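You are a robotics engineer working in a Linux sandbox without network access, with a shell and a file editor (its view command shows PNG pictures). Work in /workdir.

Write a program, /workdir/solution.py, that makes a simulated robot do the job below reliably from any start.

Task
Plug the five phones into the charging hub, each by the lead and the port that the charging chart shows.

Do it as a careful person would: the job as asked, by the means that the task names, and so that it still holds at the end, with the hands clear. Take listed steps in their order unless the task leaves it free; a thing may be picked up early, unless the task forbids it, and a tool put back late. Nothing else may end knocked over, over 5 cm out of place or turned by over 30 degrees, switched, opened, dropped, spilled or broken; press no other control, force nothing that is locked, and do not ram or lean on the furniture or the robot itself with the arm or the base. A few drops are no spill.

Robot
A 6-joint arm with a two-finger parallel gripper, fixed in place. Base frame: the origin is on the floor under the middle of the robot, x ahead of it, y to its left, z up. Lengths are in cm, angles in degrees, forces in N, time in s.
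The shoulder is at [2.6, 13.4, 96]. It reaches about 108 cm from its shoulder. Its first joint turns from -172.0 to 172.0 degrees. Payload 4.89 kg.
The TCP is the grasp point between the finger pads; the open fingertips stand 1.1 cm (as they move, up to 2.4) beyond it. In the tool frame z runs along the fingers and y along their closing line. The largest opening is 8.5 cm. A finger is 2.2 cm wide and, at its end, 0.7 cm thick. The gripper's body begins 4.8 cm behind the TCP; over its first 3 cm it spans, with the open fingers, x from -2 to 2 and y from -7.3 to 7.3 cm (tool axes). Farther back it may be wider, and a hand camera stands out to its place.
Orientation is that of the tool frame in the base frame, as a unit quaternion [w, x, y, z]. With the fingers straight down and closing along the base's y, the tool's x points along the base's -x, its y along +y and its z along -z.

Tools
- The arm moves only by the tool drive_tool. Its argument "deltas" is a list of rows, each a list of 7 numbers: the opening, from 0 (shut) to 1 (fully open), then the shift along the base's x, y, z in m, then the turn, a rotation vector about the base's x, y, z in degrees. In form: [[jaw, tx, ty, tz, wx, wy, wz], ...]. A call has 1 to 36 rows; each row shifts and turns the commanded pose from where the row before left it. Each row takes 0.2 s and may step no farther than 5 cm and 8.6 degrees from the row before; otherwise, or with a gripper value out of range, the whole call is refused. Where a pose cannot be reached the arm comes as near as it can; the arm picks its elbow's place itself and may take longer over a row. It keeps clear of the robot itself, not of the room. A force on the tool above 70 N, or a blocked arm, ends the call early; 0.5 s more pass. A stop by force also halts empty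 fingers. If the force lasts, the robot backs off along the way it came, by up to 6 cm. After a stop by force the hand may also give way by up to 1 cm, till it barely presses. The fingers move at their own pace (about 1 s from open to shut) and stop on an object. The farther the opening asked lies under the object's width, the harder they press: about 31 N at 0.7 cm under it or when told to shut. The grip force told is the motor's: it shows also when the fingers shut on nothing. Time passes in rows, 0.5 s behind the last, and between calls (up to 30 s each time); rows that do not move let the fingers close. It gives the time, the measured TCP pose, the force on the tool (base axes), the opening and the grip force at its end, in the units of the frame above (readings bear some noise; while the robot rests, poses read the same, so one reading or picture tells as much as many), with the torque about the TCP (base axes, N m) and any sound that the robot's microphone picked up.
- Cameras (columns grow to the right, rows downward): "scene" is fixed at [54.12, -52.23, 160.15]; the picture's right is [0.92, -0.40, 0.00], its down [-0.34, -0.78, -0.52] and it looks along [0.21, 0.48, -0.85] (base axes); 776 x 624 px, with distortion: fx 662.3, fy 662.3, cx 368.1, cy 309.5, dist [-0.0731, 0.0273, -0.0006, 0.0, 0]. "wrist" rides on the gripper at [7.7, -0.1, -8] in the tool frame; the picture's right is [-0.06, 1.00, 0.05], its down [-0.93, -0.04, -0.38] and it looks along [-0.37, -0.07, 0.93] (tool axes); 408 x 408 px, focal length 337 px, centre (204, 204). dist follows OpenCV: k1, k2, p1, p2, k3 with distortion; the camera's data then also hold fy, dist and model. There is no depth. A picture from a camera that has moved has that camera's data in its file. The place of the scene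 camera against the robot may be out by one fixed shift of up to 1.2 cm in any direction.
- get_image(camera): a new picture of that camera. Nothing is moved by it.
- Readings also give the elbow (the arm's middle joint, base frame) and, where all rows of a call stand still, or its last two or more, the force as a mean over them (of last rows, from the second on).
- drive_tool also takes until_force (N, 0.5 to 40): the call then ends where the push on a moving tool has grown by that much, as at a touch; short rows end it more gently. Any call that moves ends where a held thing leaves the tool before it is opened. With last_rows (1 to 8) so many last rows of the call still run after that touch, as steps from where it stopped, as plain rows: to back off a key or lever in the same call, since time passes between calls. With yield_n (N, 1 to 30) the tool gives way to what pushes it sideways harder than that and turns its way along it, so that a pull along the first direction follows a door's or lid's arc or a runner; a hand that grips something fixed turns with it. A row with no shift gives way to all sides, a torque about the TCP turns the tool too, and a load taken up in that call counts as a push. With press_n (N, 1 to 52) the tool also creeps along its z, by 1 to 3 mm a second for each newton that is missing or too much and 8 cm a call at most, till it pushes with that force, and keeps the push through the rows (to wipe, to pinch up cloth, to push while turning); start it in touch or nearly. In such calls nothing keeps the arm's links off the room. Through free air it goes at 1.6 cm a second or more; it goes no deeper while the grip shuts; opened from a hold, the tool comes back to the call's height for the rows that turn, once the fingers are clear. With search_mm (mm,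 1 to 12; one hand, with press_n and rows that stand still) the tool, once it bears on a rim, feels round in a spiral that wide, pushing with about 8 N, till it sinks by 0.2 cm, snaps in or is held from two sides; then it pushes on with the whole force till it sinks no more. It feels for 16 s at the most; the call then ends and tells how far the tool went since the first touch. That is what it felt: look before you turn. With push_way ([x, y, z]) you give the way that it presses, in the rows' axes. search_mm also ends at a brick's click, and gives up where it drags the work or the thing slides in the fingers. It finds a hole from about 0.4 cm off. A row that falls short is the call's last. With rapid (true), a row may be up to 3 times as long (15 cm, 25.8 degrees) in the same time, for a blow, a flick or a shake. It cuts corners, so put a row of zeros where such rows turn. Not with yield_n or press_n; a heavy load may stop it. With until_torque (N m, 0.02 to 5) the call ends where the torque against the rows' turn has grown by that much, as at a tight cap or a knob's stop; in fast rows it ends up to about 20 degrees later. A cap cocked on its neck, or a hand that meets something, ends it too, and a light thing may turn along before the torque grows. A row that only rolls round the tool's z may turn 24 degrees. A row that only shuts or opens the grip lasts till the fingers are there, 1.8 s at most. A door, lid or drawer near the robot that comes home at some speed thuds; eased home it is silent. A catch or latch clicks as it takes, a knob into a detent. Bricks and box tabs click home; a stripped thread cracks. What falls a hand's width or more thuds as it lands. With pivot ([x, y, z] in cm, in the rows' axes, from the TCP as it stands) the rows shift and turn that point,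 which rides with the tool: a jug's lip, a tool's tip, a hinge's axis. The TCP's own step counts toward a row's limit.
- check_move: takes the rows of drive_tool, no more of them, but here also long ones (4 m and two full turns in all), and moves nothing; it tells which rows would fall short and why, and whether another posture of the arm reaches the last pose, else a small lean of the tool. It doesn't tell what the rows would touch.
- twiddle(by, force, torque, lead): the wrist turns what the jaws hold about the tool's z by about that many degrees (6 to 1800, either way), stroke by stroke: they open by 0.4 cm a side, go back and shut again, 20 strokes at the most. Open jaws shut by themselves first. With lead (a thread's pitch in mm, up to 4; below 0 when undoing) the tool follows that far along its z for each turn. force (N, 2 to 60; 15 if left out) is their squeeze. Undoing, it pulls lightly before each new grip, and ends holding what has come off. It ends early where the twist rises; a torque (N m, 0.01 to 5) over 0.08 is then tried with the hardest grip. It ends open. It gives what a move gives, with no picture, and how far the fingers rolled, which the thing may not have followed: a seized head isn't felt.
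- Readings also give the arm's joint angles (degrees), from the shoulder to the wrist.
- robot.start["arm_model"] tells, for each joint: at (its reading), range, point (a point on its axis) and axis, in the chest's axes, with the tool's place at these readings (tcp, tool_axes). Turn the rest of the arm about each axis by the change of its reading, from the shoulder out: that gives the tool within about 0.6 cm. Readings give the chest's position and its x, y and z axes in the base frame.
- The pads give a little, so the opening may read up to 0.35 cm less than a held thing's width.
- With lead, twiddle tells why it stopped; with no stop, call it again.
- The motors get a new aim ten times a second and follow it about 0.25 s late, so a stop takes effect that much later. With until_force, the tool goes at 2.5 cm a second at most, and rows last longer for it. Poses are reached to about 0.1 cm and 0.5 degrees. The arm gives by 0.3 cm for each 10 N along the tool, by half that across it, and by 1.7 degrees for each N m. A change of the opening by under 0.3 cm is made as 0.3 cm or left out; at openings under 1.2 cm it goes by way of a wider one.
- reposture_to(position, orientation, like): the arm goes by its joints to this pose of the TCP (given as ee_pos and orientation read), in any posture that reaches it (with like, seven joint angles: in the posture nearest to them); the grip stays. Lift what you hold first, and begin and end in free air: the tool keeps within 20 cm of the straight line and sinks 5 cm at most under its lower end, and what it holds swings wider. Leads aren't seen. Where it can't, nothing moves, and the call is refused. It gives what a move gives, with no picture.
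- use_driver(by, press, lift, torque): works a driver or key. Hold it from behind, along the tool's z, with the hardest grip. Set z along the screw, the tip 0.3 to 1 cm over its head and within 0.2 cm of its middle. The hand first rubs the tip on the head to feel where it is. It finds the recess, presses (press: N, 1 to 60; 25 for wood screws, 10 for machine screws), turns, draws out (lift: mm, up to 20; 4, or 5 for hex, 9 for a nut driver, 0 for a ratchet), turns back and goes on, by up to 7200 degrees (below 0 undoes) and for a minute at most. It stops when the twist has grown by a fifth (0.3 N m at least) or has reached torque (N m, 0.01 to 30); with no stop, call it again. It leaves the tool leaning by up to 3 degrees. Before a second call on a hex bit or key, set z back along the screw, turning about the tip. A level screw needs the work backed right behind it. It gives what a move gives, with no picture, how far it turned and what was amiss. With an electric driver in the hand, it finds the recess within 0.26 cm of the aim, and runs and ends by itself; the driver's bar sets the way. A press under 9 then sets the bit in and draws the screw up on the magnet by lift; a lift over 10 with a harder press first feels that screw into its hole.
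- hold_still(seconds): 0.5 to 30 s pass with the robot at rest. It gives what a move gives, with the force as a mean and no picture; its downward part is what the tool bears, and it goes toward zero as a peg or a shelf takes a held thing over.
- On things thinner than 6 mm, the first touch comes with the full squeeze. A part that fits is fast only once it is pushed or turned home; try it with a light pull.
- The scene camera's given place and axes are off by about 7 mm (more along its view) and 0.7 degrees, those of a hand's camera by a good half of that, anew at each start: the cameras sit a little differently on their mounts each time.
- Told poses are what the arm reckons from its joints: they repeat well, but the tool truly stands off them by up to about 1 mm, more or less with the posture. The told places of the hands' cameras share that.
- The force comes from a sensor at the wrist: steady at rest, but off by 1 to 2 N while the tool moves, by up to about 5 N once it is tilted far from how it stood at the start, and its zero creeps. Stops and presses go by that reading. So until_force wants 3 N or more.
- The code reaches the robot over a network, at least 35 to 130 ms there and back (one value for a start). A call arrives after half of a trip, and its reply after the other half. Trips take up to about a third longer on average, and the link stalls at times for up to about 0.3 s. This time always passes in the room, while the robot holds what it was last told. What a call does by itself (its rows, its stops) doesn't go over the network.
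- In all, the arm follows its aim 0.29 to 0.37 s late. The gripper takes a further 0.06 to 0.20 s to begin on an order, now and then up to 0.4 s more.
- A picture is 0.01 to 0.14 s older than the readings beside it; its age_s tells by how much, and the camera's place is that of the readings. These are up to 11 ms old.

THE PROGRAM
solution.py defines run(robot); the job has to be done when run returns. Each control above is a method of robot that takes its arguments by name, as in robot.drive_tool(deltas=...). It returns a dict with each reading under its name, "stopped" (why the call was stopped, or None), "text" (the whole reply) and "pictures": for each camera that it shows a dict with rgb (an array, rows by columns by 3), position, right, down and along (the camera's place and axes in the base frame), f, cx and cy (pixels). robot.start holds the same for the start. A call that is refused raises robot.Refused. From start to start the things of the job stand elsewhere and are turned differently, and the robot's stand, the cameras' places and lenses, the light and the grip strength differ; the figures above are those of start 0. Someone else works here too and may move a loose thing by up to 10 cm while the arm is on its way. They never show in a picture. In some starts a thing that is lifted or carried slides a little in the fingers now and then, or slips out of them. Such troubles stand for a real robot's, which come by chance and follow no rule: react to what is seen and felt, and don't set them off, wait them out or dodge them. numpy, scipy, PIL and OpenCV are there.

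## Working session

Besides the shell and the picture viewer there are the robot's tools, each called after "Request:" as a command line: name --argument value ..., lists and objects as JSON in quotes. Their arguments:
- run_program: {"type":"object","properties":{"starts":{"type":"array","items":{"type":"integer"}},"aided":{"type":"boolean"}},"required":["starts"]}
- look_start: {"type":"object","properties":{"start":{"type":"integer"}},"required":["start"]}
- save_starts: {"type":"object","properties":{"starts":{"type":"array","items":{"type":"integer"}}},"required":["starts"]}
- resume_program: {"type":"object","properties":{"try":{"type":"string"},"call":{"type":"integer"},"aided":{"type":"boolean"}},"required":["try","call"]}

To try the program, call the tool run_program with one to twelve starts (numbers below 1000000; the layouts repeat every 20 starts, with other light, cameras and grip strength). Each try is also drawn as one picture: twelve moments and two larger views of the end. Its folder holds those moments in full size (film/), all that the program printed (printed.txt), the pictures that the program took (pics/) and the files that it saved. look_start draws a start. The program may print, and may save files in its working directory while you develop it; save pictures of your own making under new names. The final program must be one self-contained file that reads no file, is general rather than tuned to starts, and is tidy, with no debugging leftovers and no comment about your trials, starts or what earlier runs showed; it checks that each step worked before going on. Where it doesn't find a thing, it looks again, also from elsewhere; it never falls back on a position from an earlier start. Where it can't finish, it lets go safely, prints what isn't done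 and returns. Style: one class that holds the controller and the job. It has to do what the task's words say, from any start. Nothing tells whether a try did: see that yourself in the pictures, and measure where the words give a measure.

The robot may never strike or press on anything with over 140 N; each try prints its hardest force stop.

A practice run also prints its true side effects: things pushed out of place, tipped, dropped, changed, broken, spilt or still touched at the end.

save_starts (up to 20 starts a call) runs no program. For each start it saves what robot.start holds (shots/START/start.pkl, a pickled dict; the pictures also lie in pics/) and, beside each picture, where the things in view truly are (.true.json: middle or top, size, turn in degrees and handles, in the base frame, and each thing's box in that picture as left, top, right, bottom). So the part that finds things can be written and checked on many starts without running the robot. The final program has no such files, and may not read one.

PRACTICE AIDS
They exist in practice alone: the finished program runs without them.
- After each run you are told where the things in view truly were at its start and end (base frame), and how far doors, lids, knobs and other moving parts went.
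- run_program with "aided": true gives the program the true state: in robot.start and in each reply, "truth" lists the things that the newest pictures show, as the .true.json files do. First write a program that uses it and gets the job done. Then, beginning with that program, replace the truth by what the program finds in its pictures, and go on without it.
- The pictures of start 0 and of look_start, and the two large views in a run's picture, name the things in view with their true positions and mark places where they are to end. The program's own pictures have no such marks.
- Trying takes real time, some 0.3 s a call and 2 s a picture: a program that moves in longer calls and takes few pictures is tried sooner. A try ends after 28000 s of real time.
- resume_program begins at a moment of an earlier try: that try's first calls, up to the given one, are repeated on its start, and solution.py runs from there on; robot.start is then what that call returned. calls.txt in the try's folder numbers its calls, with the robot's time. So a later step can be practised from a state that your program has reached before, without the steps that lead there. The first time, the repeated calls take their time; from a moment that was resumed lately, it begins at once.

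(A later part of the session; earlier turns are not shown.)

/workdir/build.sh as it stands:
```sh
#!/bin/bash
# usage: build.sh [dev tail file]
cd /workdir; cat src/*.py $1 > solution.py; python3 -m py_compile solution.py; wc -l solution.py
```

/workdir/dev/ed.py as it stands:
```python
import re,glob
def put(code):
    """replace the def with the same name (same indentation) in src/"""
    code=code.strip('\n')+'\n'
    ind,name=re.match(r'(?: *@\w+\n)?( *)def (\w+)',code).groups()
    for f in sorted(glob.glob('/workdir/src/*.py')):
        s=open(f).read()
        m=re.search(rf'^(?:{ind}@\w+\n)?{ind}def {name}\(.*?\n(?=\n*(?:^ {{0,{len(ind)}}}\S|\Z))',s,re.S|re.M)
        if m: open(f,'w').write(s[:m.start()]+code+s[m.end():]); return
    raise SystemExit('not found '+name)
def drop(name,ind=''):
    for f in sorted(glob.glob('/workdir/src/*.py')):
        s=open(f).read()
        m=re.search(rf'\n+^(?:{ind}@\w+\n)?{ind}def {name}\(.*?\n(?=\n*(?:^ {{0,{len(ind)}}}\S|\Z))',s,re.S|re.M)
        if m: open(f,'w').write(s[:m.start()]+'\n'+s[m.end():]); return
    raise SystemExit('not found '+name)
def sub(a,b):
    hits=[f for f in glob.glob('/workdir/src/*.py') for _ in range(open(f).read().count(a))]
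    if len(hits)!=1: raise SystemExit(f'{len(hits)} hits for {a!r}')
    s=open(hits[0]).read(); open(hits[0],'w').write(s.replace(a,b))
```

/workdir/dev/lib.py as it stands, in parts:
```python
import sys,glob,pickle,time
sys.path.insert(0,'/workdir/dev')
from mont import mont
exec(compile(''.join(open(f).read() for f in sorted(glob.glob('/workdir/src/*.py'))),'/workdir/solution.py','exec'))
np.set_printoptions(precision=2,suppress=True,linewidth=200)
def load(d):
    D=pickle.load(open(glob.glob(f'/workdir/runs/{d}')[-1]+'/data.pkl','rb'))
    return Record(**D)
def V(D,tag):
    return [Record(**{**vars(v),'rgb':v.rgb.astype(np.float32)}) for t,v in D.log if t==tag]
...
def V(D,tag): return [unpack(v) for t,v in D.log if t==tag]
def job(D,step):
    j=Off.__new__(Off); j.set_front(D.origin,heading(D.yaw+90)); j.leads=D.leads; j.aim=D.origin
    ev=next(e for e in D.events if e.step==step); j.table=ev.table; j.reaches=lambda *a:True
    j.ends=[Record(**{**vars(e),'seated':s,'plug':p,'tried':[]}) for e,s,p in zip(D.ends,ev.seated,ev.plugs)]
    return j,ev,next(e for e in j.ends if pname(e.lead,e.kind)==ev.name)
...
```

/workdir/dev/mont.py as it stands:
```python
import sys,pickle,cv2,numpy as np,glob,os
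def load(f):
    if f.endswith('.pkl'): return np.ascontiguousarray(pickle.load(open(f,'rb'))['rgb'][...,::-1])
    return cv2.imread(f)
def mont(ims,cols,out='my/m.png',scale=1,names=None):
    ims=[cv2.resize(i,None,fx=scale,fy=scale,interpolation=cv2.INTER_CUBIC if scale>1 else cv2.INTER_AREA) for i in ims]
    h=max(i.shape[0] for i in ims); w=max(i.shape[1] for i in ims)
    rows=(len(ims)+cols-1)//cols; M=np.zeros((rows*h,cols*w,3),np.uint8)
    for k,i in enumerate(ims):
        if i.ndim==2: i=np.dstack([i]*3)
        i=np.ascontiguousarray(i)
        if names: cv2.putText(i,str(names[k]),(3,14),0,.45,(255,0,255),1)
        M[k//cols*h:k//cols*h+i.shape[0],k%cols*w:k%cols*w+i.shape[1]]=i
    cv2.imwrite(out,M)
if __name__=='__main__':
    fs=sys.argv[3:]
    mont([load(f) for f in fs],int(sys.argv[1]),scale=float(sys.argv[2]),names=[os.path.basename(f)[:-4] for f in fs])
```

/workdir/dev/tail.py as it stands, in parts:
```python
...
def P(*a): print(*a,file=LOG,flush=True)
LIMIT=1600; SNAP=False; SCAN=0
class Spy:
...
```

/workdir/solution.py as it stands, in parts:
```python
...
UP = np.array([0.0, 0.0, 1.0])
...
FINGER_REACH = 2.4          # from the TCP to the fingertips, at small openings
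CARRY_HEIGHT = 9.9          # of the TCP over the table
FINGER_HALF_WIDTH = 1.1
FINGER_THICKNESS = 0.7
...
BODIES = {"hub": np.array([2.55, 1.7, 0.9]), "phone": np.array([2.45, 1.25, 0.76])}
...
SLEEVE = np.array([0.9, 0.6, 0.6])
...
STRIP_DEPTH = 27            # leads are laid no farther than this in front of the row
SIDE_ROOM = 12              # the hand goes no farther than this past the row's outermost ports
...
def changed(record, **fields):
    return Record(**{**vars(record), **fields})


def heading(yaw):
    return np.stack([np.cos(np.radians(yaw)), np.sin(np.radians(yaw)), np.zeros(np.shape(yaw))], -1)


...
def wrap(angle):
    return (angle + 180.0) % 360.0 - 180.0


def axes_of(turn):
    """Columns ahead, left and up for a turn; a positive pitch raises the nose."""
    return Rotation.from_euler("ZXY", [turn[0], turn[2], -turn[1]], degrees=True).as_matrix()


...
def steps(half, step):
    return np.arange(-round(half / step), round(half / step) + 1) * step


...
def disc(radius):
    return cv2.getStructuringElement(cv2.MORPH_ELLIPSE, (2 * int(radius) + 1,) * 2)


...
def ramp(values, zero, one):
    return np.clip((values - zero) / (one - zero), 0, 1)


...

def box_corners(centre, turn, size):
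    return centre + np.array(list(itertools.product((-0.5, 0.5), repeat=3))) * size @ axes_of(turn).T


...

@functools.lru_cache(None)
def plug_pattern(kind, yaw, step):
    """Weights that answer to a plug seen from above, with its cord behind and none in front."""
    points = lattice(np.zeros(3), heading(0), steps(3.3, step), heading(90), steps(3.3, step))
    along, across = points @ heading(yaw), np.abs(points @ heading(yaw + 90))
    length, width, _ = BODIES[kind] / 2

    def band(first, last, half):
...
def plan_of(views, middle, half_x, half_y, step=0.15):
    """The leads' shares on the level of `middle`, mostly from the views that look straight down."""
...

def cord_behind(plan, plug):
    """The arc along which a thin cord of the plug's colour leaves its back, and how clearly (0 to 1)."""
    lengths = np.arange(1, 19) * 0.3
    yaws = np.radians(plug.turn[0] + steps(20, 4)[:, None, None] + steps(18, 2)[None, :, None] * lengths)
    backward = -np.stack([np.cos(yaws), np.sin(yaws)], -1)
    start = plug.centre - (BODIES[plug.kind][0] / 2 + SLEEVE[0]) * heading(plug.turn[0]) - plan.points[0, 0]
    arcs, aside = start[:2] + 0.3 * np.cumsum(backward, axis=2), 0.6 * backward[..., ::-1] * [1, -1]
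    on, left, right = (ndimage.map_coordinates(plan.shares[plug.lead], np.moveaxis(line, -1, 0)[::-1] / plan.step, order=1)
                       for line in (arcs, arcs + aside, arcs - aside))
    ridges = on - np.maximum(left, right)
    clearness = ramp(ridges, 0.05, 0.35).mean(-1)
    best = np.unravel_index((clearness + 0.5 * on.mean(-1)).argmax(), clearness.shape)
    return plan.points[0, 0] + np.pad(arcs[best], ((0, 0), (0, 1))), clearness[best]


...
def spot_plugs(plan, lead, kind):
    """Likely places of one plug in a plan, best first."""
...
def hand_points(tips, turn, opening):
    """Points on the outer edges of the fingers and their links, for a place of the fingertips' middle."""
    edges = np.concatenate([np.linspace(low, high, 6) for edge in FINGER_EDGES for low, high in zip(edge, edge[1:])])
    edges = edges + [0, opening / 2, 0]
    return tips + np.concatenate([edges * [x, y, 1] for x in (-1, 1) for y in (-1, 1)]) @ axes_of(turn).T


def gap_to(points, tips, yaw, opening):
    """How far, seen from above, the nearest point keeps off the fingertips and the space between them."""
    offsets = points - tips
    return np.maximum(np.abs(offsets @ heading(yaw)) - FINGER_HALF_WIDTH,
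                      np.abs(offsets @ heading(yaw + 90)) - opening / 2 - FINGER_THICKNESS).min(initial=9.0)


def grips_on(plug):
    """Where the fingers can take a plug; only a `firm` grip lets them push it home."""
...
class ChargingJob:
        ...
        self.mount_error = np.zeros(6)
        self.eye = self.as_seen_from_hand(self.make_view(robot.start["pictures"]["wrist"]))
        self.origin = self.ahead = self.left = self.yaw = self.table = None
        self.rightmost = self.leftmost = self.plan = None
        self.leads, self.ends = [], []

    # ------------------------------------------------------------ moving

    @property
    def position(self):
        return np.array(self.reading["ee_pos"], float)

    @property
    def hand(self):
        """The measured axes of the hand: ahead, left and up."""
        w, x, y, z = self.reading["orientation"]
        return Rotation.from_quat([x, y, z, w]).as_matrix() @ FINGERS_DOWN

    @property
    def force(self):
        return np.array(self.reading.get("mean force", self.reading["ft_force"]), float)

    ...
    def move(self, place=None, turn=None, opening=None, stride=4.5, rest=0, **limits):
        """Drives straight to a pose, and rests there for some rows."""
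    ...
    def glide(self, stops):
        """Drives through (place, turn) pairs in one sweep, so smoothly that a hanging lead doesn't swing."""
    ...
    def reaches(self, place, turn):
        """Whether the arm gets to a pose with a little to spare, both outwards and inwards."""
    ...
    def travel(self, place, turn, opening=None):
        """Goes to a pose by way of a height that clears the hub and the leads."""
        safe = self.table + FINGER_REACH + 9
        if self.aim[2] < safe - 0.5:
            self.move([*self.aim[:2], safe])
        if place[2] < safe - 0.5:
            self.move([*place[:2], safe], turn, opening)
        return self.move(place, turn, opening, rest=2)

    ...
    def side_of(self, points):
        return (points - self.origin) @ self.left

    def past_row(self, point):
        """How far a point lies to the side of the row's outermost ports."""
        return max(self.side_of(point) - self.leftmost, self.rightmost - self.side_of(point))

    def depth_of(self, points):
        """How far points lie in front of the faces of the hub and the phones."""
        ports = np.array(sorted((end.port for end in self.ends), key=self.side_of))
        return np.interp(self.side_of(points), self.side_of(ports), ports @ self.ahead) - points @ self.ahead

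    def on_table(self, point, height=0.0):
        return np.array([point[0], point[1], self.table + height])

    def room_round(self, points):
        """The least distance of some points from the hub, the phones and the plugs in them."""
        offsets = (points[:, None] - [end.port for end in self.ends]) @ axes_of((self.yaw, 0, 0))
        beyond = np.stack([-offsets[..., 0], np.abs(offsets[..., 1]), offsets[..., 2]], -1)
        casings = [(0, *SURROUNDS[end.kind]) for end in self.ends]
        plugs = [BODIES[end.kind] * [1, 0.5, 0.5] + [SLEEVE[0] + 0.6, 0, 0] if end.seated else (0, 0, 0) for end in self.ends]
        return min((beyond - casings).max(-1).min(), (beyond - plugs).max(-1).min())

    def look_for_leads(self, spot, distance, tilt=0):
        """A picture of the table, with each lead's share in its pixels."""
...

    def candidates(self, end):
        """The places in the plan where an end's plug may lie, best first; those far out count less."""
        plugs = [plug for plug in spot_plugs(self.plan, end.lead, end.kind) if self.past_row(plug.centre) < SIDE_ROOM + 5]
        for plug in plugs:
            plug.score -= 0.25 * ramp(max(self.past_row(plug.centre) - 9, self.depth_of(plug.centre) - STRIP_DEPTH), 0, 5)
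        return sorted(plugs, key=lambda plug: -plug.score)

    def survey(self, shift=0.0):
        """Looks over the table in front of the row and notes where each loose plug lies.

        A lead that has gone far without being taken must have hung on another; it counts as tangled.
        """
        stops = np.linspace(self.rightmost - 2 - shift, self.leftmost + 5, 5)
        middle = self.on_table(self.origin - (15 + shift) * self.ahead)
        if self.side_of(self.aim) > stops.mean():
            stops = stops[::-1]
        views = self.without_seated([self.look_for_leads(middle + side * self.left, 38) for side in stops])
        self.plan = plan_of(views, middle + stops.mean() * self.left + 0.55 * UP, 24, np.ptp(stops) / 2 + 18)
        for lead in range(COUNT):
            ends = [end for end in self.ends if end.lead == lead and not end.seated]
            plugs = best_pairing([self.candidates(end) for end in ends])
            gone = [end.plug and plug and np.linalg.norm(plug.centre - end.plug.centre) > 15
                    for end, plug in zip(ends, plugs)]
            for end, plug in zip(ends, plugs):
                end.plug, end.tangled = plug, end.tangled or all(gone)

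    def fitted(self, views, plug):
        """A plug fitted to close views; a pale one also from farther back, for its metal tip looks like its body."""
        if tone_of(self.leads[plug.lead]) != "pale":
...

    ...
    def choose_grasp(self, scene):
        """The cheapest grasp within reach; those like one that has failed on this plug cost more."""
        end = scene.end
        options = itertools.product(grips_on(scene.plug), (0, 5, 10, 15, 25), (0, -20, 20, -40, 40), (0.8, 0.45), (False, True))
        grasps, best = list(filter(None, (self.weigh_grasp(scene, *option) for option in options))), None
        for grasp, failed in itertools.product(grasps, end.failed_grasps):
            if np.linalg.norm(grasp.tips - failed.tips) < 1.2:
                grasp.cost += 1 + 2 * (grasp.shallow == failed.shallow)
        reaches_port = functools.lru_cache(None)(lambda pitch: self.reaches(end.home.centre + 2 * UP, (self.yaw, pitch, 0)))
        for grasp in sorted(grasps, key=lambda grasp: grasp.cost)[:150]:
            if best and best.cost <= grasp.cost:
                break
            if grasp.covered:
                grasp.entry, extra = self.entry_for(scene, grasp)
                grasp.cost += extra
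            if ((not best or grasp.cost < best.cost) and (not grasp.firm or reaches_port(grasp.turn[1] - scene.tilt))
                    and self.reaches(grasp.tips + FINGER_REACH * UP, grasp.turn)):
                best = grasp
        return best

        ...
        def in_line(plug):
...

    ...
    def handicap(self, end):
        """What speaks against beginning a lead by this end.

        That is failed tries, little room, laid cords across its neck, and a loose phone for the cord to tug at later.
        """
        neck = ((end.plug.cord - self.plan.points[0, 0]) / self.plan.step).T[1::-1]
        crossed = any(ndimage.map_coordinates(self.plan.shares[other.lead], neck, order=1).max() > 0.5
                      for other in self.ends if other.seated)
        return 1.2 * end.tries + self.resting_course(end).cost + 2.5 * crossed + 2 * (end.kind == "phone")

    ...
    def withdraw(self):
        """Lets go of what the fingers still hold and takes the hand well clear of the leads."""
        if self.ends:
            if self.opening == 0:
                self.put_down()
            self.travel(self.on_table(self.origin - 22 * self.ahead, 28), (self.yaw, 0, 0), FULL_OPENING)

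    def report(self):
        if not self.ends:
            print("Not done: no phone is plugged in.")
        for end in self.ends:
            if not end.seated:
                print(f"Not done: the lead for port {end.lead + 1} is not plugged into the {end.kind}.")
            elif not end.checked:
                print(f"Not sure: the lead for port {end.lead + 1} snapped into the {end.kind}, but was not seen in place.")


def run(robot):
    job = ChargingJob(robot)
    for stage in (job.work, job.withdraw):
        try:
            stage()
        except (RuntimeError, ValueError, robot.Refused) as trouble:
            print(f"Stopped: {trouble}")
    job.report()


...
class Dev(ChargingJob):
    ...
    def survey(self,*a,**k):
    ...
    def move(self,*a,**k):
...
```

```bash
cd /workdir && cat src/10_geometry.py src/20_station.py; awk 'length>120{print FILENAME":"FNR": "$0}' src/*.py
```

```text
# ---------------------------------------------------------------- geometry

def changed(record, **fields):
    return Record(**{**vars(record), **fields})


def heading(yaw):
    return np.stack([np.cos(np.radians(yaw)), np.sin(np.radians(yaw)), np.zeros(np.shape(yaw))], -1)


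def bearing(vector):
    return float(np.degrees(np.arctan2(vector[1], vector[0])))


def wrap(angle):
    return (angle + 180.0) % 360.0 - 180.0


def axes_of(turn):
    """Columns ahead, left and up for a turn; a positive pitch raises the nose."""
    return Rotation.from_euler("ZXY", [turn[0], turn[2], -turn[1]], degrees=True).as_matrix()


def turn_of(axes):
    yaw, roll, dip = Rotation.from_matrix(axes).as_euler("ZXY", degrees=True)
    return np.array([yaw, -dip, roll])


def steps(half, step):
    return np.arange(-round(half / step), round(half / step) + 1) * step


def lattice(origin, along, us, across, vs):
    """Points of a plane, with `us` along the columns and `vs` down the rows."""
    return origin + us[None, :, None] * along + vs[:, None, None] * across


def project(view, points):
    local = (np.asarray(points) - view.position) @ view.axes.T
    return local[..., :2] / np.maximum(local[..., 2:], 0.5) * view.focal + view.centre


def ray(view, pixels):
    flat = (np.asarray(pixels, float) - view.centre) / view.focal
    way = np.concatenate([flat, np.ones(flat.shape[:-1] + (1,))], -1) @ view.axes
    return way / np.linalg.norm(way, axis=-1, keepdims=True)


def on_level(view, pixels, height):
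    way = ray(view, pixels)
    return view.position + way * (height - view.position[2]) / np.minimum(way[..., 2:], -1e-3)


def triangulate(sightings):
    """The point nearest to the rays of (view, pixel) pairs, and its largest miss."""
    across = [np.eye(3) - np.outer(ray(v, px), ray(v, px)) for v, px in sightings]
    places = [view.position for view, _ in sightings]
    point = np.linalg.lstsq(sum(across), sum(a @ p for a, p in zip(across, places)), rcond=None)[0]
    return point, max(np.linalg.norm(a @ (point - p)) for a, p in zip(across, places))


def sample(view, points, image=None):
    """An image of the view (its colours if left out) at a 2-D array of points."""
    pixels = project(view, points).astype(np.float32)
    return cv2.remap(view.rgb if image is None else image, pixels[..., 0], pixels[..., 1],
                     cv2.INTER_LINEAR, borderMode=cv2.BORDER_REPLICATE)


def in_sight(view, points):
    pixels = np.rint(project(view, points)).astype(int)
    rows, columns = view.clear.shape
    return view.clear[np.clip(pixels[..., 1], 0, rows - 1), np.clip(pixels[..., 0], 0, columns - 1)]


def remounted(view, error):
    """The view with its camera shifted and turned by six numbers in its own axes."""
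    return changed(view, position=view.position + error[:3] @ view.axes,
                   axes=Rotation.from_rotvec(error[3:]).as_matrix() @ view.axes)


def vertex(before, at, after):
    """Offset of the top of a parabola through three equally spaced values."""
    return np.clip(0.5 * (before - after) / np.minimum(before - 2 * at + after, -1e-9), -1, 1)


def disc(radius):
    return cv2.getStructuringElement(cv2.MORPH_ELLIPSE, (2 * int(radius) + 1,) * 2)


def peaks(scores, least, apart):
    """Rows and columns of the local maxima over `least`."""
    return np.argwhere((scores > least) & (scores >= ndimage.maximum_filter(scores, apart)))


def chroma(rgb):
    """A colour's hue and saturation as a complex number, of length 0 to 1."""
    rgb = np.asarray(rgb, np.float32)
    red, green, blue = rgb[..., 0], rgb[..., 1], rgb[..., 2]
    return (red - (green + blue) / 2 + 0.866j * (green - blue)) / np.maximum(rgb.max(-1), 1e-3)


# ---------------------------------------------------------------- phones, ports and chart

def colour_patches(view):
    """Broad patches of one strong colour that lie wholly in the picture."""
    smooth = cv2.GaussianBlur(view.rgb, (0, 0), 1.0)
    tint = chroma(smooth / np.percentile(smooth[view.clear], 70, axis=0))
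    strong = (np.abs(tint) > 0.17) & (smooth.max(-1) > 35)
    inner = cv2.erode(view.clear.astype(np.uint8), disc(1)) > 0
    patches = []
    for hue in np.exp(1j * np.radians(np.arange(0, 360, 10))):
        band = ndimage.binary_fill_holes(strong & (np.abs(np.angle(tint / hue, deg=True)) < 22))
        labels, _ = ndimage.label(cv2.morphologyEx(band.astype(np.uint8), cv2.MORPH_OPEN, disc(4)))
        for label in np.flatnonzero(np.bincount(labels.ravel())[1:] > 300) + 1:
            inside = labels == label
            if inner[inside].all() and abs(np.angle(tint[inside].mean() / hue, deg=True)) < 7:
                outline = cv2.convexHull(np.argwhere(inside)[:, ::-1].astype(np.float32))[:, 0]
                moments = cv2.moments(outline)
                patches.append(Record(view=view, outline=outline, tint=tint[inside].mean(),
                                      middle=np.array([moments["m10"], moments["m01"]]) / moments["m00"]))
    return patches


def as_phone(patch, level):
    """The middle, length and crosswise direction of a patch if it has a phone's size at that level, else None."""
    outline = on_level(patch.view, patch.outline, level)[:, :2].astype(np.float32)
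    centre, sides, angle = cv2.minAreaRect(outline)
    if 5.5 < min(sides) < 9.5 and 13 < max(sides) < 19.5:
        return Record(middle=np.array([*centre, level]), length=max(sides) - 1.5,
                      across=heading(angle + 90 * (sides[0] > sides[1])))
    return None


def rough_phones(views):
    """The coloured phones, on the level at which views from two places agree on them."""
    patches, levels, phones = sum(map(colour_patches, views), []), [], []
    for one, other in itertools.combinations(patches, 2):
        if (np.linalg.norm(one.view.position - other.view.position) > 8
                and abs(np.angle(one.tint / other.tint, deg=True)) < 15):
            middle, miss = triangulate([(one.view, one.middle), (other.view, other.middle)])
            if miss < 0.8 and as_phone(one, middle[2]) and as_phone(other, middle[2]):
                levels.append(middle[2])
    for patch in patches if levels else []:
        phone = as_phone(patch, np.median(levels))
        if phone and all(np.linalg.norm(phone.middle - known.middle) > 6 for known in phones):
            phones.append(phone)
    return phones


def phone_row(phones):
    """The most phones, three at least, that lie side by side in one line; or None."""
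    for count in range(min(len(phones), COUNT), 2, -1):
        for row in itertools.combinations(phones, count):
            middles = np.array([phone.middle for phone in row])
            offsets = (middles - middles.mean(0))[:, :2]
            along, aside = np.linalg.svd(offsets)[2]
            if (np.ptp(offsets @ along) < 70 and np.abs(offsets @ aside).max() < 2
                    and all(abs(phone.across[:2] @ along) > 0.96 for phone in row)):
                return Record(middles=middles, along=along, length=np.median([phone.length for phone in row]))
    return None


def port_scores(view, kind, middle, left, half_width, half_height, step):
    """How well a dark hole in a bright rim explains the picture at points of an upright plane."""
    width, height = HOLES[kind]
    us, vs = steps(width / 2 + 0.3, step), steps(height / 2 + 0.19, step)
    outside = np.maximum(np.abs(us)[None] - width / 2, np.abs(vs)[:, None] - height / 2)
    hole, whole = (1 - np.tanh(outside / 0.07)) / 2, (1 - np.tanh((outside - RIM) / 0.07)) / 2
    parts = np.stack([np.ones(hole.size), hole.ravel(), whole.ravel()], 1)
    patterns = np.vstack([np.linalg.qr(parts)[0].T[1:], np.linalg.pinv(parts)[1]])
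    points = lattice(middle, left, steps(half_width + us[-1], step), UP, steps(half_height + vs[-1], step))
    colours = cv2.GaussianBlur(sample(view, points), (0, 0), 0.035 / step).astype(float)
    first, second, darker = (cv2.filter2D(colours, -1, pattern.reshape(hole.shape)) for pattern in patterns)
    spread = cv2.blur(colours ** 2, hole.shape[::-1]) - cv2.blur(colours, hole.shape[::-1]) ** 2
    scores = (first ** 2 + second ** 2).sum(-1) / (hole.size * (spread.sum(-1) + 2))
    seen = cv2.erode(in_sight(view, points).astype(np.uint8), np.ones(hole.shape, np.uint8))
    inner = np.s_[len(vs) // 2:-(len(vs) // 2), len(us) // 2:-(len(us) // 2)]
    return (scores * seen * (darker.sum(-1) < 0))[inner], points[inner]


def sight_port(views, kind, guess, left, slack):
    """(view, pixel) pairs for the port near a guessed place, and how well they fit."""
    sightings, fits, step = [], [], 0.025
    for view in views:
        if not in_sight(view, guess):
            continue
        scores, points = port_scores(view, kind, guess, left, slack, slack, step)
        row, column = np.add(np.unravel_index(scores[1:-1, 1:-1].argmax(), scores[1:-1, 1:-1].shape), 1)
        if scores[row, column] > 0.55 and scores[row - 1:row + 2, column - 1:column + 2].min() > 0:
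            shift = vertex(*scores[row, column - 1:column + 2]) * left + vertex(*scores[row - 1:row + 2, column]) * UP
            sightings.append((view, project(view, points[row, column] + step * shift)))
            fits.append(scores[row, column])
    return sightings, sum(fits)


def find_ports(views, kind, middle, left, half_width, half_height):
    """Places near an upright plane at which several views agree on a port, best first."""
    ahead, spots, guesses, ports = np.cross(left, UP), [], [], []
    for view in views:
        scores, points = port_scores(view, kind, middle, left, half_width, half_height, 0.05)
        spots += [(view, project(view, points[row, column])) for row, column in peaks(scores, 0.35, 15)]
    for pair in itertools.combinations(spots, 2):
        point, miss = triangulate(pair)
        if (miss < 0.12 and abs((point - middle) @ ahead) < 3.5
                and all(np.linalg.norm(point - known) > 0.4 for known in guesses)):
            guesses.append(point)
    for guess in guesses:
        sightings, fit = sight_port(views, kind, guess, left, 0.3)
        if len(sightings) > 1:
            point, miss = triangulate(sightings)
            if miss < 0.12 and all(np.linalg.norm(point - known) > 0.5 for _, known in ports):
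                ports.append((fit, point))
    return [point for _, point in sorted(ports, key=lambda port: -port[0])]


def even_row(ports, left):
    """Five evenly spaced ports on one level, from left to right, or None."""
    for chosen in itertools.combinations(ports[:9], COUNT):
        row = np.array(sorted(chosen, key=lambda point: -point @ left))
        gaps = np.diff(row, axis=0)
        if np.abs(gaps - gaps.mean(0)).max() < 0.4 and abs(gaps[:, 2].mean()) < 0.2:
            return row
    return None


def fit_mount(sightings, ports):
    """The hand camera's mounting error and the ports' places that explain all sightings."""
    def misfit(values):
        places = values[6:].reshape(-1, 3)
        misses = [project(remounted(view, values[:6]), place) - pixel
                  for place, seen in zip(places, sightings) for view, pixel in seen]
        return np.concatenate(misses + [values[:3] * 0.7, values[3:6] * 30])
    fit = least_squares(misfit, np.concatenate([np.zeros(6), np.ravel(ports)]), loss="soft_l1", f_scale=0.5)
    return fit.x[:6], fit.x[6:].reshape(-1, 3), float(np.abs(fit.fun[:-6]).mean())


def chart_rows(view, middle, left):
    """(bar colour, phone colour) of the chart's rows from the top, against its paper; or None."""
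    back = axes_of((bearing(left) - 90, 60, 0))[:, 0]
    points = lattice(middle, -left, steps(24, 0.1), -back, steps(18, 0.1))
    picture, seen = sample(view, points), in_sight(view, points)
    paper = cv2.morphologyEx(cv2.GaussianBlur(picture, (0, 0), 1.2), cv2.MORPH_CLOSE, np.ones((21, 1), np.uint8))
    inked = (((picture + 1) / (paper + 1)).min(-1) < 0.84) & seen
    long = np.zeros(inked.shape, np.uint8)
    for rise in range(-5, 6):
        stroke = cv2.line(np.zeros((11, 51), np.uint8), (0, 5 - rise), (50, 5 + rise), 1)
        long |= cv2.morphologyEx(cv2.erode(inked.astype(np.uint8), disc(1)), cv2.MORPH_OPEN, stroke | stroke[::-1, ::-1])
    labels, _ = ndimage.label(long)
    bars = []
    for label, (rows, columns) in enumerate(ndimage.find_objects(labels), 1):
        where = np.argwhere(labels == label)
        length = columns.stop - columns.start
        if 90 < length < 260 and len(where) / length < 12:
            bars.append(Record(line=np.polyfit(where[:, 1], where[:, 0], 1), first=columns.start,
                               last=columns.stop, row=(rows.start + rows.stop) / 2))
    for chosen in itertools.combinations(sorted(bars, key=lambda bar: bar.row), COUNT):
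        gaps = np.diff([bar.row for bar in chosen])
        if gaps.min() > 20 and np.ptp(gaps) < 0.3 * gaps.mean() and np.ptp([bar.last for bar in chosen]) < 60:
            rows = [chart_row(picture, seen, bar, gaps.mean()) for bar in chosen]
            if all(rows):
                return rows
    return None


def chart_row(picture, seen, bar, pitch):
    """The colours of one bar of the chart and of the phone drawn at its right end."""
    columns = np.arange((bar.first + bar.last) // 2, bar.last + int(pitch), dtype=np.float32)
    offsets = np.arange(-int(0.3 * pitch), int(0.3 * pitch) + 1)
    rows = (np.polyval(bar.line, columns)[None] + offsets[:, None]).astype(np.float32)
    strip = cv2.remap(picture, np.tile(columns, (len(offsets), 1)), rows, cv2.INTER_LINEAR)
    level = len(offsets) // 2
    paper = np.percentile(strip[:level // 2].reshape(-1, 3), 75, axis=0)
    strip = strip / paper
    colour = np.median(strip[level - 1:level + 2, :20].reshape(-1, 3), axis=0)
    line = strip[level - 1:level + 2].mean(0)
    changed = np.flatnonzero(np.linalg.norm(line[4:] - line[:-4], axis=1) > 0.2)
    if not len(changed):
        return None
    first, last = changed[0] + 4 + int(0.14 * pitch), changed[0] + 4 + int(0.42 * pitch)
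    if last >= len(columns) or columns[last] >= seen.shape[1] or not seen[int(rows[level, last]), int(columns[last])]:
        return None
    return colour, np.median(strip[level // 3:level + 1, first:last].reshape(-1, 3), axis=0)


def pair_colours(wanted, present):
    """For each wanted colour the index of its match, and the worst difference in tint."""
    def tint(colours):
        values = chroma(np.array(colours))
        return values / np.maximum(np.abs(values), 0.35)
    difference = np.abs(tint(wanted)[:, None] - tint(present)[None])
    rows, columns = linear_sum_assignment(difference)
    return columns, difference[rows, columns].max()
src/20_station.py:148:         long |= cv2.morphologyEx(cv2.erode(inked.astype(np.uint8), disc(1)), cv2.MORPH_OPEN, stroke | stroke[::-1, ::-1])
src/30_plugs.py:116:     on, left, right = (ndimage.map_coordinates(plan.shares[plug.lead], np.moveaxis(line, -1, 0)[::-1] / plan.step, order=1)
src/30_plugs.py:170:         edges += [(first, second, *pixels[row, at]) for row, at in enumerate(best) if known[row] and drop[row, at] > 0.2]
src/70_job.py:37:         plugs = [BODIES[end.kind] * [1, 0.5, 0.5] + [SLEEVE[0] + 0.6, 0, 0] if end.seated else (0, 0, 0) for end in self.ends]
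src/70_job.py:59:         plugs = [plug for plug in spot_plugs(self.plan, end.lead, end.kind) if self.past_row(plug.centre) < SIDE_ROOM + 5]
src/70_job.py:61:             plug.score -= 0.25 * ramp(max(self.past_row(plug.centre) - 9, self.depth_of(plug.centre) - STRIP_DEPTH), 0, 5)
src/70_job.py:97:             choices = [[plug for plug in spot_plugs(plan, lead, old.kind) if np.linalg.norm(plug.centre - old.centre) < 4]
src/75_handling.py:14:         others, lying, hanging = (gap_to(points, tips, yaw, opening) for points in (scene.others, scene.lying, scene.hanging))
src/75_handling.py:31:                 offsets = (scene.hanging - grasp.tips - np.arange(0, reach, 0.35)[:, None, None] * way) @ axes_of((yaw, 0, 0))
src/75_handling.py:33:                 ways.append(((0.15 + 0.3 * (abs(angle) > 100)) * reach + 0.3 * (pushed * stiffness).max(initial=0), reach, angle))
src/75_handling.py:44:         options = itertools.product(grips_on(scene.plug), (0, 5, 10, 15, 25), (0, -20, 20, -40, 40), (0.8, 0.45), (False, True))
src/75_handling.py:49:         reaches_port = functools.lru_cache(None)(lambda pitch: self.reaches(end.home.centre + 2 * UP, (self.yaw, pitch, 0)))
src/75_handling.py:106:         self.move(self.on_table(self.aim, max(self.aim[2] - self.table, FINGER_REACH + 9)), self.turn * [1, 1, 0], stride=2.5)
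src/75_handling.py:122:             starts = [self.origin + (self.leftmost + side) * self.left - depth * self.ahead for side in (6, 9) for depth in (1, 5, 9)]
src/75_handling.py:124:         for start, straight, radius, bend in itertools.product(starts, range(3, 20, 2), range(8, 24, 2), range(60, 121, 10)):
src/75_handling.py:127:             gaps = ndimage.map_coordinates(room, (points - plan.points[0, 0]).T[1::-1] / plan.step, order=0, mode="nearest")
src/75_handling.py:153:         steep = self.yaw, next((pitch for pitch in (68, 55, 40) if self.reaches(over + 15 * UP, (self.yaw, pitch, 0))), 25), 0
src/75_handling.py:184:         fingers = hand_points(place - FINGER_REACH * hand[:, 2] - 0.35 * self.ahead, turn, self.reading["grip_width"] + 0.3)
src/75_handling.py:266:             return np.linalg.norm(np.cross(spot - plug.centre, self.ahead)) < 1 and abs(wrap(plug.turn[0] - self.yaw)) < 25
src/75_handling.py:270:         plug = max((self.fitted(views, guess) for guess in guesses if in_line(guess)), key=lambda fit: fit.support, default=None)
src/75_handling.py:281:         (_, width, height), (out, _, sunk) = BODIES[end.kind], (end.home.centre - end.plug.centre) @ axes_of(end.home.turn)
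src/75_handling.py:300:         views = [self.look_for_leads(self.on_table(self.origin - 3 * self.ahead + side * self.left), 25) for side in stops]
src/75_handling.py:406:                 print(f"Not sure: the lead for port {end.lead + 1} snapped into the {end.kind}, but was not seen in place.")
```

```bash
cd /workdir && cp -r src src_v39 && cat > /tmp/e.py <<'E'
import sys; sys.path.insert(0,'/workdir/dev')
from ed import *
# station
sub('''    inked = (((picture + 1) / (paper + 1)).min(-1) < 0.84) & seen
    long = np.zeros(inked.shape, np.uint8)
''','''    inked = (((picture + 1) / (paper + 1)).min(-1) < 0.84) & seen
    thick, long = cv2.erode(inked.astype(np.uint8), disc(1)), np.zeros(inked.shape, np.uint8)
''')
sub("cv2.morphologyEx(cv2.erode(inked.astype(np.uint8), disc(1)), cv2.MORPH_OPEN","cv2.morphologyEx(thick, cv2.MORPH_OPEN")
sub('''    changed = np.flatnonzero(np.linalg.norm(line[4:] - line[:-4], axis=1) > 0.2)
    if not len(changed):
        return None
    first, last = changed[0] + 4 + int(0.14 * pitch), changed[0] + 4 + int(0.42 * pitch)
''','''    edges = np.flatnonzero(np.linalg.norm(line[4:] - line[:-4], axis=1) > 0.2)
    if not len(edges):
        return None
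    first, last = edges[0] + 4 + int(0.14 * pitch), edges[0] + 4 + int(0.42 * pitch)
''')
# plugs
sub('''def cord_behind(plan, plug):''','''def read_plan(plan, image, points, order=1, mode="constant"):
    """The values of one of a plan's images under some points."""
    cells = (points[..., :2] - plan.points[0, 0, :2]) / plan.step
    return ndimage.map_coordinates(image, np.moveaxis(cells, -1, 0)[::-1], order=order, mode=mode)


def cord_behind(plan, plug):''')
put('''
def cord_behind(plan, plug):
    """The arc along which a thin cord of the plug's colour leaves its back, and how clearly (0 to 1)."""
    yaws = plug.turn[0] + steps(20, 4)[:, None, None] + steps(18, 2)[None, :, None] * np.arange(1, 19) * 0.3
    start = plug.centre - (BODIES[plug.kind][0] / 2 + SLEEVE[0]) * heading(plug.turn[0])
    arcs, aside = start - 0.3 * np.cumsum(heading(yaws), axis=2), 0.6 * heading(yaws + 90)
    on, left, right = (read_plan(plan, plan.shares[plug.lead], line) for line in (arcs, arcs + aside, arcs - aside))
    clearness = ramp(on - np.maximum(left, right), 0.05, 0.35).mean(-1)
    best = np.unravel_index((clearness + 0.5 * on.mean(-1)).argmax(), clearness.shape)
    return arcs[best], clearness[best]
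''')
sub('''        edges += [(first, second, *pixels[row, at]) for row, at in enumerate(best) if known[row] and drop[row, at] > 0.2]
''','''        edges += [(first, second, *pixels[row, at]) for row, at in enumerate(best)
                  if known[row] and drop[row, at] > 0.2]
''')
sub('''def box_corners(''','''def apart(one, other):
    return np.linalg.norm(one.centre - other.centre)


def box_corners(''')
# job
sub('''        plugs = [BODIES[end.kind] * [1, 0.5, 0.5] + [SLEEVE[0] + 0.6, 0, 0] if end.seated else (0, 0, 0) for end in self.ends]
''','''        plugs = [end.seated * (BODIES[end.kind] * [1, 0.5, 0.5] + [SLEEVE[0] + 0.6, 0, 0]) for end in self.ends]
''')
put('''
    def candidates(self, end):
        """The places in the plan where an end's plug may lie, best first; those far out count less."""
        plugs = spot_plugs(self.plan, end.lead, end.kind)
        plugs = [plug for plug in plugs if self.past_row(plug.centre) < SIDE_ROOM + 5]
        for plug in plugs:
            astray = max(self.past_row(plug.centre) - 9, self.depth_of(plug.centre) - STRIP_DEPTH)
            plug.score -= 0.25 * ramp(astray, 0, 5)
        return sorted(plugs, key=lambda plug: -plug.score)
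''')
sub('''            gone = [end.plug and plug and np.linalg.norm(plug.centre - end.plug.centre) > 15
                    for end, plug in zip(ends, plugs)]
''','''            gone = all(plug and end.plug and apart(plug, end.plug) > 15 for end, plug in zip(ends, plugs))
''')
sub("end.tangled or all(gone)","end.tangled or gone")
sub('''            choices = [[plug for plug in spot_plugs(plan, lead, old.kind) if np.linalg.norm(plug.centre - old.centre) < 4]
                       for old in known]
''','''            choices = [[plug for plug in spot_plugs(plan, lead, old.kind) if apart(plug, old) < 4] for old in known]
''')
sub('''    def room_round(self, points):''','''    def before_row(self, side, depth, height=0.0):
        """A place in front of the row, by how far it lies to the left of the hub and out from it."""
        return self.on_table(self.origin + side * self.left - depth * self.ahead, height)

    def room_round(self, points):''')
sub('''        middle = self.on_table(self.origin - (15 + shift) * self.ahead)
''','')
sub('''[self.look_for_leads(middle + side * self.left, 38) for side in stops]''','''[self.look_for_leads(self.before_row(side, 15 + shift), 38) for side in stops]''')
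sub('''plan_of(views, middle + stops.mean() * self.left + 0.55 * UP, 24,''','''plan_of(views, self.before_row(stops.mean(), 15 + shift, 0.55), 24,''')
sub("self.look_for_leads(self.on_table(self.origin - 3 * self.ahead + side * self.left), 25)","self.look_for_leads(self.before_row(side, 3), 25)")
sub("self.travel(self.on_table(self.origin - 22 * self.ahead, 28),","self.travel(self.before_row(0, 22, 28),")
sub("starts = [self.origin + (self.leftmost + side) * self.left - depth * self.ahead for side","starts = [self.before_row(self.leftmost + side, depth) for side")
# handling
sub('''        others, lying, hanging = (gap_to(points, tips, yaw, opening) for points in (scene.others, scene.lying, scene.hanging))
''','''        others, lying, hanging = (gap_to(points, tips, yaw, opening)
                                  for points in (scene.others, scene.lying, scene.hanging))
''')
sub('''                offsets = (scene.hanging - grasp.tips - np.arange(0, reach, 0.35)[:, None, None] * way) @ axes_of((yaw, 0, 0))
''','''                track = grasp.tips + np.arange(0, reach, 0.35)[:, None, None] * way
                offsets = (scene.hanging - track) @ axes_of((yaw, 0, 0))
''')
sub('''                ways.append(((0.15 + 0.3 * (abs(angle) > 100)) * reach + 0.3 * (pushed * stiffness).max(initial=0), reach, angle))
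''','''                cost = (0.15 + 0.3 * (abs(angle) > 100)) * reach + 0.3 * (pushed * stiffness).max(initial=0)
                ways.append((cost, reach, angle))
''')
sub('''        end = scene.end
        options = itertools.product(grips_on(scene.plug), (0, 5, 10, 15, 25), (0, -20, 20, -40, 40), (0.8, 0.45), (False, True))
''','''        @functools.lru_cache(None)
        def reaches_port(pitch):
            return self.reaches(scene.end.home.centre + 2 * UP, (self.yaw, pitch, 0))

        pitches, skews, slacks = (0, 5, 10, 15, 25), (0, -20, 20, -40, 40), (0.8, 0.45)
        options = itertools.product(grips_on(scene.plug), pitches, skews, slacks, (False, True))
''')
sub("itertools.product(grasps, end.failed_grasps)","itertools.product(grasps, scene.end.failed_grasps)")
sub('''        reaches_port = functools.lru_cache(None)(lambda pitch: self.reaches(end.home.centre + 2 * UP, (self.yaw, pitch, 0)))
''','')
sub('''        self.move(self.on_table(self.aim, max(self.aim[2] - self.table, FINGER_REACH + 9)), self.turn * [1, 1, 0], stride=2.5)
''','''        self.move([*self.aim[:2], max(self.aim[2], self.table + CLEAR_HEIGHT)], self.turn * [1, 1, 0], stride=2.5)
''')
sub("safe = self.table + FINGER_REACH + 9","safe = self.table + CLEAR_HEIGHT")
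sub('''CARRY_HEIGHT = 9.9          # of the TCP over the table
''','''CARRY_HEIGHT = 9.9          # of the TCP over the table, with a plug
CLEAR_HEIGHT = 11.4         # and with empty fingers
''')
sub('''        for start, straight, radius, bend in itertools.product(starts, range(3, 20, 2), range(8, 24, 2), range(60, 121, 10)):
''','''        straights, radii, bends = range(3, 20, 2), range(8, 24, 2), range(60, 121, 10)
        for start, straight, radius, bend in itertools.product(starts, straights, radii, bends):
''')
sub('''ndimage.map_coordinates(room, (points - plan.points[0, 0]).T[1::-1] / plan.step, order=0, mode="nearest")''','''read_plan(plan, room, points, order=0, mode="nearest")''')
sub('''        steep = self.yaw, next((pitch for pitch in (68, 55, 40) if self.reaches(over + 15 * UP, (self.yaw, pitch, 0))), 25), 0
        self.glide([(over + 15 * UP, steep)])
''','''        steep = next((pitch for pitch in (68, 55, 40) if self.reaches(over + 15 * UP, (self.yaw, pitch, 0))), 25)
        self.glide([(over + 15 * UP, (self.yaw, steep, 0))])
''')
sub('''        fingers = hand_points(place - FINGER_REACH * hand[:, 2] - 0.35 * self.ahead, turn, self.reading["grip_width"] + 0.3)
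''','''        fingers = hand_points(place - FINGER_REACH * hand[:, 2] - 0.35 * self.ahead, turn, self.grip_width + 0.3)
''')
sub('''            return np.linalg.norm(np.cross(spot - plug.centre, self.ahead)) < 1 and abs(wrap(plug.turn[0] - self.yaw)) < 25
''','''            aside = np.linalg.norm(np.cross(spot - plug.centre, self.ahead))
            return aside < 1 and abs(wrap(plug.turn[0] - self.yaw)) < 25
''')
sub('''        plug = max((self.fitted(views, guess) for guess in guesses if in_line(guess)), key=lambda fit: fit.support, default=None)
''','''        fits = [self.fitted(views, guess) for guess in guesses if in_line(guess)]
        plug = max(fits, key=lambda fit: fit.support, default=None)
''')
sub('''        (_, width, height), (out, _, sunk) = BODIES[end.kind], (end.home.centre - end.plug.centre) @ axes_of(end.home.turn)
''','''        _, width, height = BODIES[end.kind]
        out, _, sunk = (end.home.centre - end.plug.centre) @ axes_of(end.home.turn)
''')
sub('''        neck = ((end.plug.cord - self.plan.points[0, 0]) / self.plan.step).T[1::-1]
        crossed = any(ndimage.map_coordinates(self.plan.shares[other.lead], neck, order=1).max() > 0.5
''','''        crossed = any(read_plan(self.plan, self.plan.shares[other.lead], end.plug.cord).max() > 0.5
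''')
put('''
    def report(self):
        if not self.ends:
            print("Not done: no phone is plugged in.")
        for end in self.ends:
            lead = f"the lead for port {end.lead + 1}"
            if not end.seated:
                print(f"Not done: {lead} is not plugged into the {end.kind}.")
            elif not end.checked:
                print(f"Not sure: {lead} snapped into the {end.kind}, but was not seen in place.")
''')
import glob
for f in glob.glob('/workdir/src/*.py'):
    s=open(f).read(); open(f,'w').write(s.replace('self.reading["grip_width"]','self.grip_width'))
sub('''    @property
    def force(self):''','''    @property
    def grip_width(self):
        return self.reading["grip_width"]

    @property
    def force(self):''')
sub("except (RuntimeError, ValueError, robot.Refused) as trouble:","except Exception as trouble:        # whatever went wrong, the hand still has to let go")
E
python3 /tmp/e.py && awk 'length>120{print FILENAME":"FNR": "$0}' src/*.py; ./build.sh; python3 -m pyflakes solution.py 2>&1 | head
cat > /tmp/v.py <<'E'
import sys; sys.path.insert(0,'/workdir/dev')
from lib import *
D=load('038_start6010')
for st,ev in ((1,11),(6,61)):
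    j,e,end=job(D,ev); j.rightmost,*_,j.leftmost=sorted(j.side_of(x.port) for x in j.ends)
    for x in j.ends: x.tangled=False
    old=[x.plug for x in j.ends]
    vs=V(D,f'survey{st}'); j.q=list(vs); j.survey()
    print([(round(apart(x.plug,o),2),round(np.abs(x.plug.cord-o.cord).max(),2),round(float(x.plug.score),2)) for x,o in zip(j.ends,old) if not x.seated], j.handicap(end))
E
python3 /tmp/v.py
```

```text
1492 solution.py
python3.13: No module named pyflakes
[(np.float64(0.0), np.float64(0.0), 1.18), (np.float64(0.0), np.float64(0.0), 1.17), (np.float64(0.0), np.float64(0.0), 1.19), (np.float64(0.0), np.float64(0.0), 1.12), (np.float64(0.0), np.float64(0.0), 1.1), (np.float64(0.0), np.float64(0.0), 1.11), (np.float64(0.0), np.float64(0.0), 1.15), (np.float64(0.0), np.float64(0.0), 1.07), (np.float64(0.0), np.float64(0.0), 1.21), (np.float64(0.0), np.float64(0.0), 1.18)] 3.0487505875817
[(np.float64(0.0), np.float64(0.0), 1.18), (np.float64(0.0), np.float64(0.0), 1.06), (np.float64(77.77), np.float64(83.24), 0.71), (np.float64(0.0), np.float64(0.0), 1.21), (np.float64(0.0), np.float64(0.0), 1.17)] 7.036363636363636
```

```bash
cd /workdir && sed -i 's/    j.ends=\[Record(\*\*{\*\*vars(e),/    j.rightmost,*_,j.leftmost=sorted(j.side_of(x.port) for x in D.ends)\n    j.ends=[Record(**{"tangled":False,**vars(e),/' dev/lib.py && sed -i 's/^LIMIT=1600/LIMIT=2000/' dev/tail.py && ./build.sh dev/tail.py
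```

```text
1596 solution.py
```

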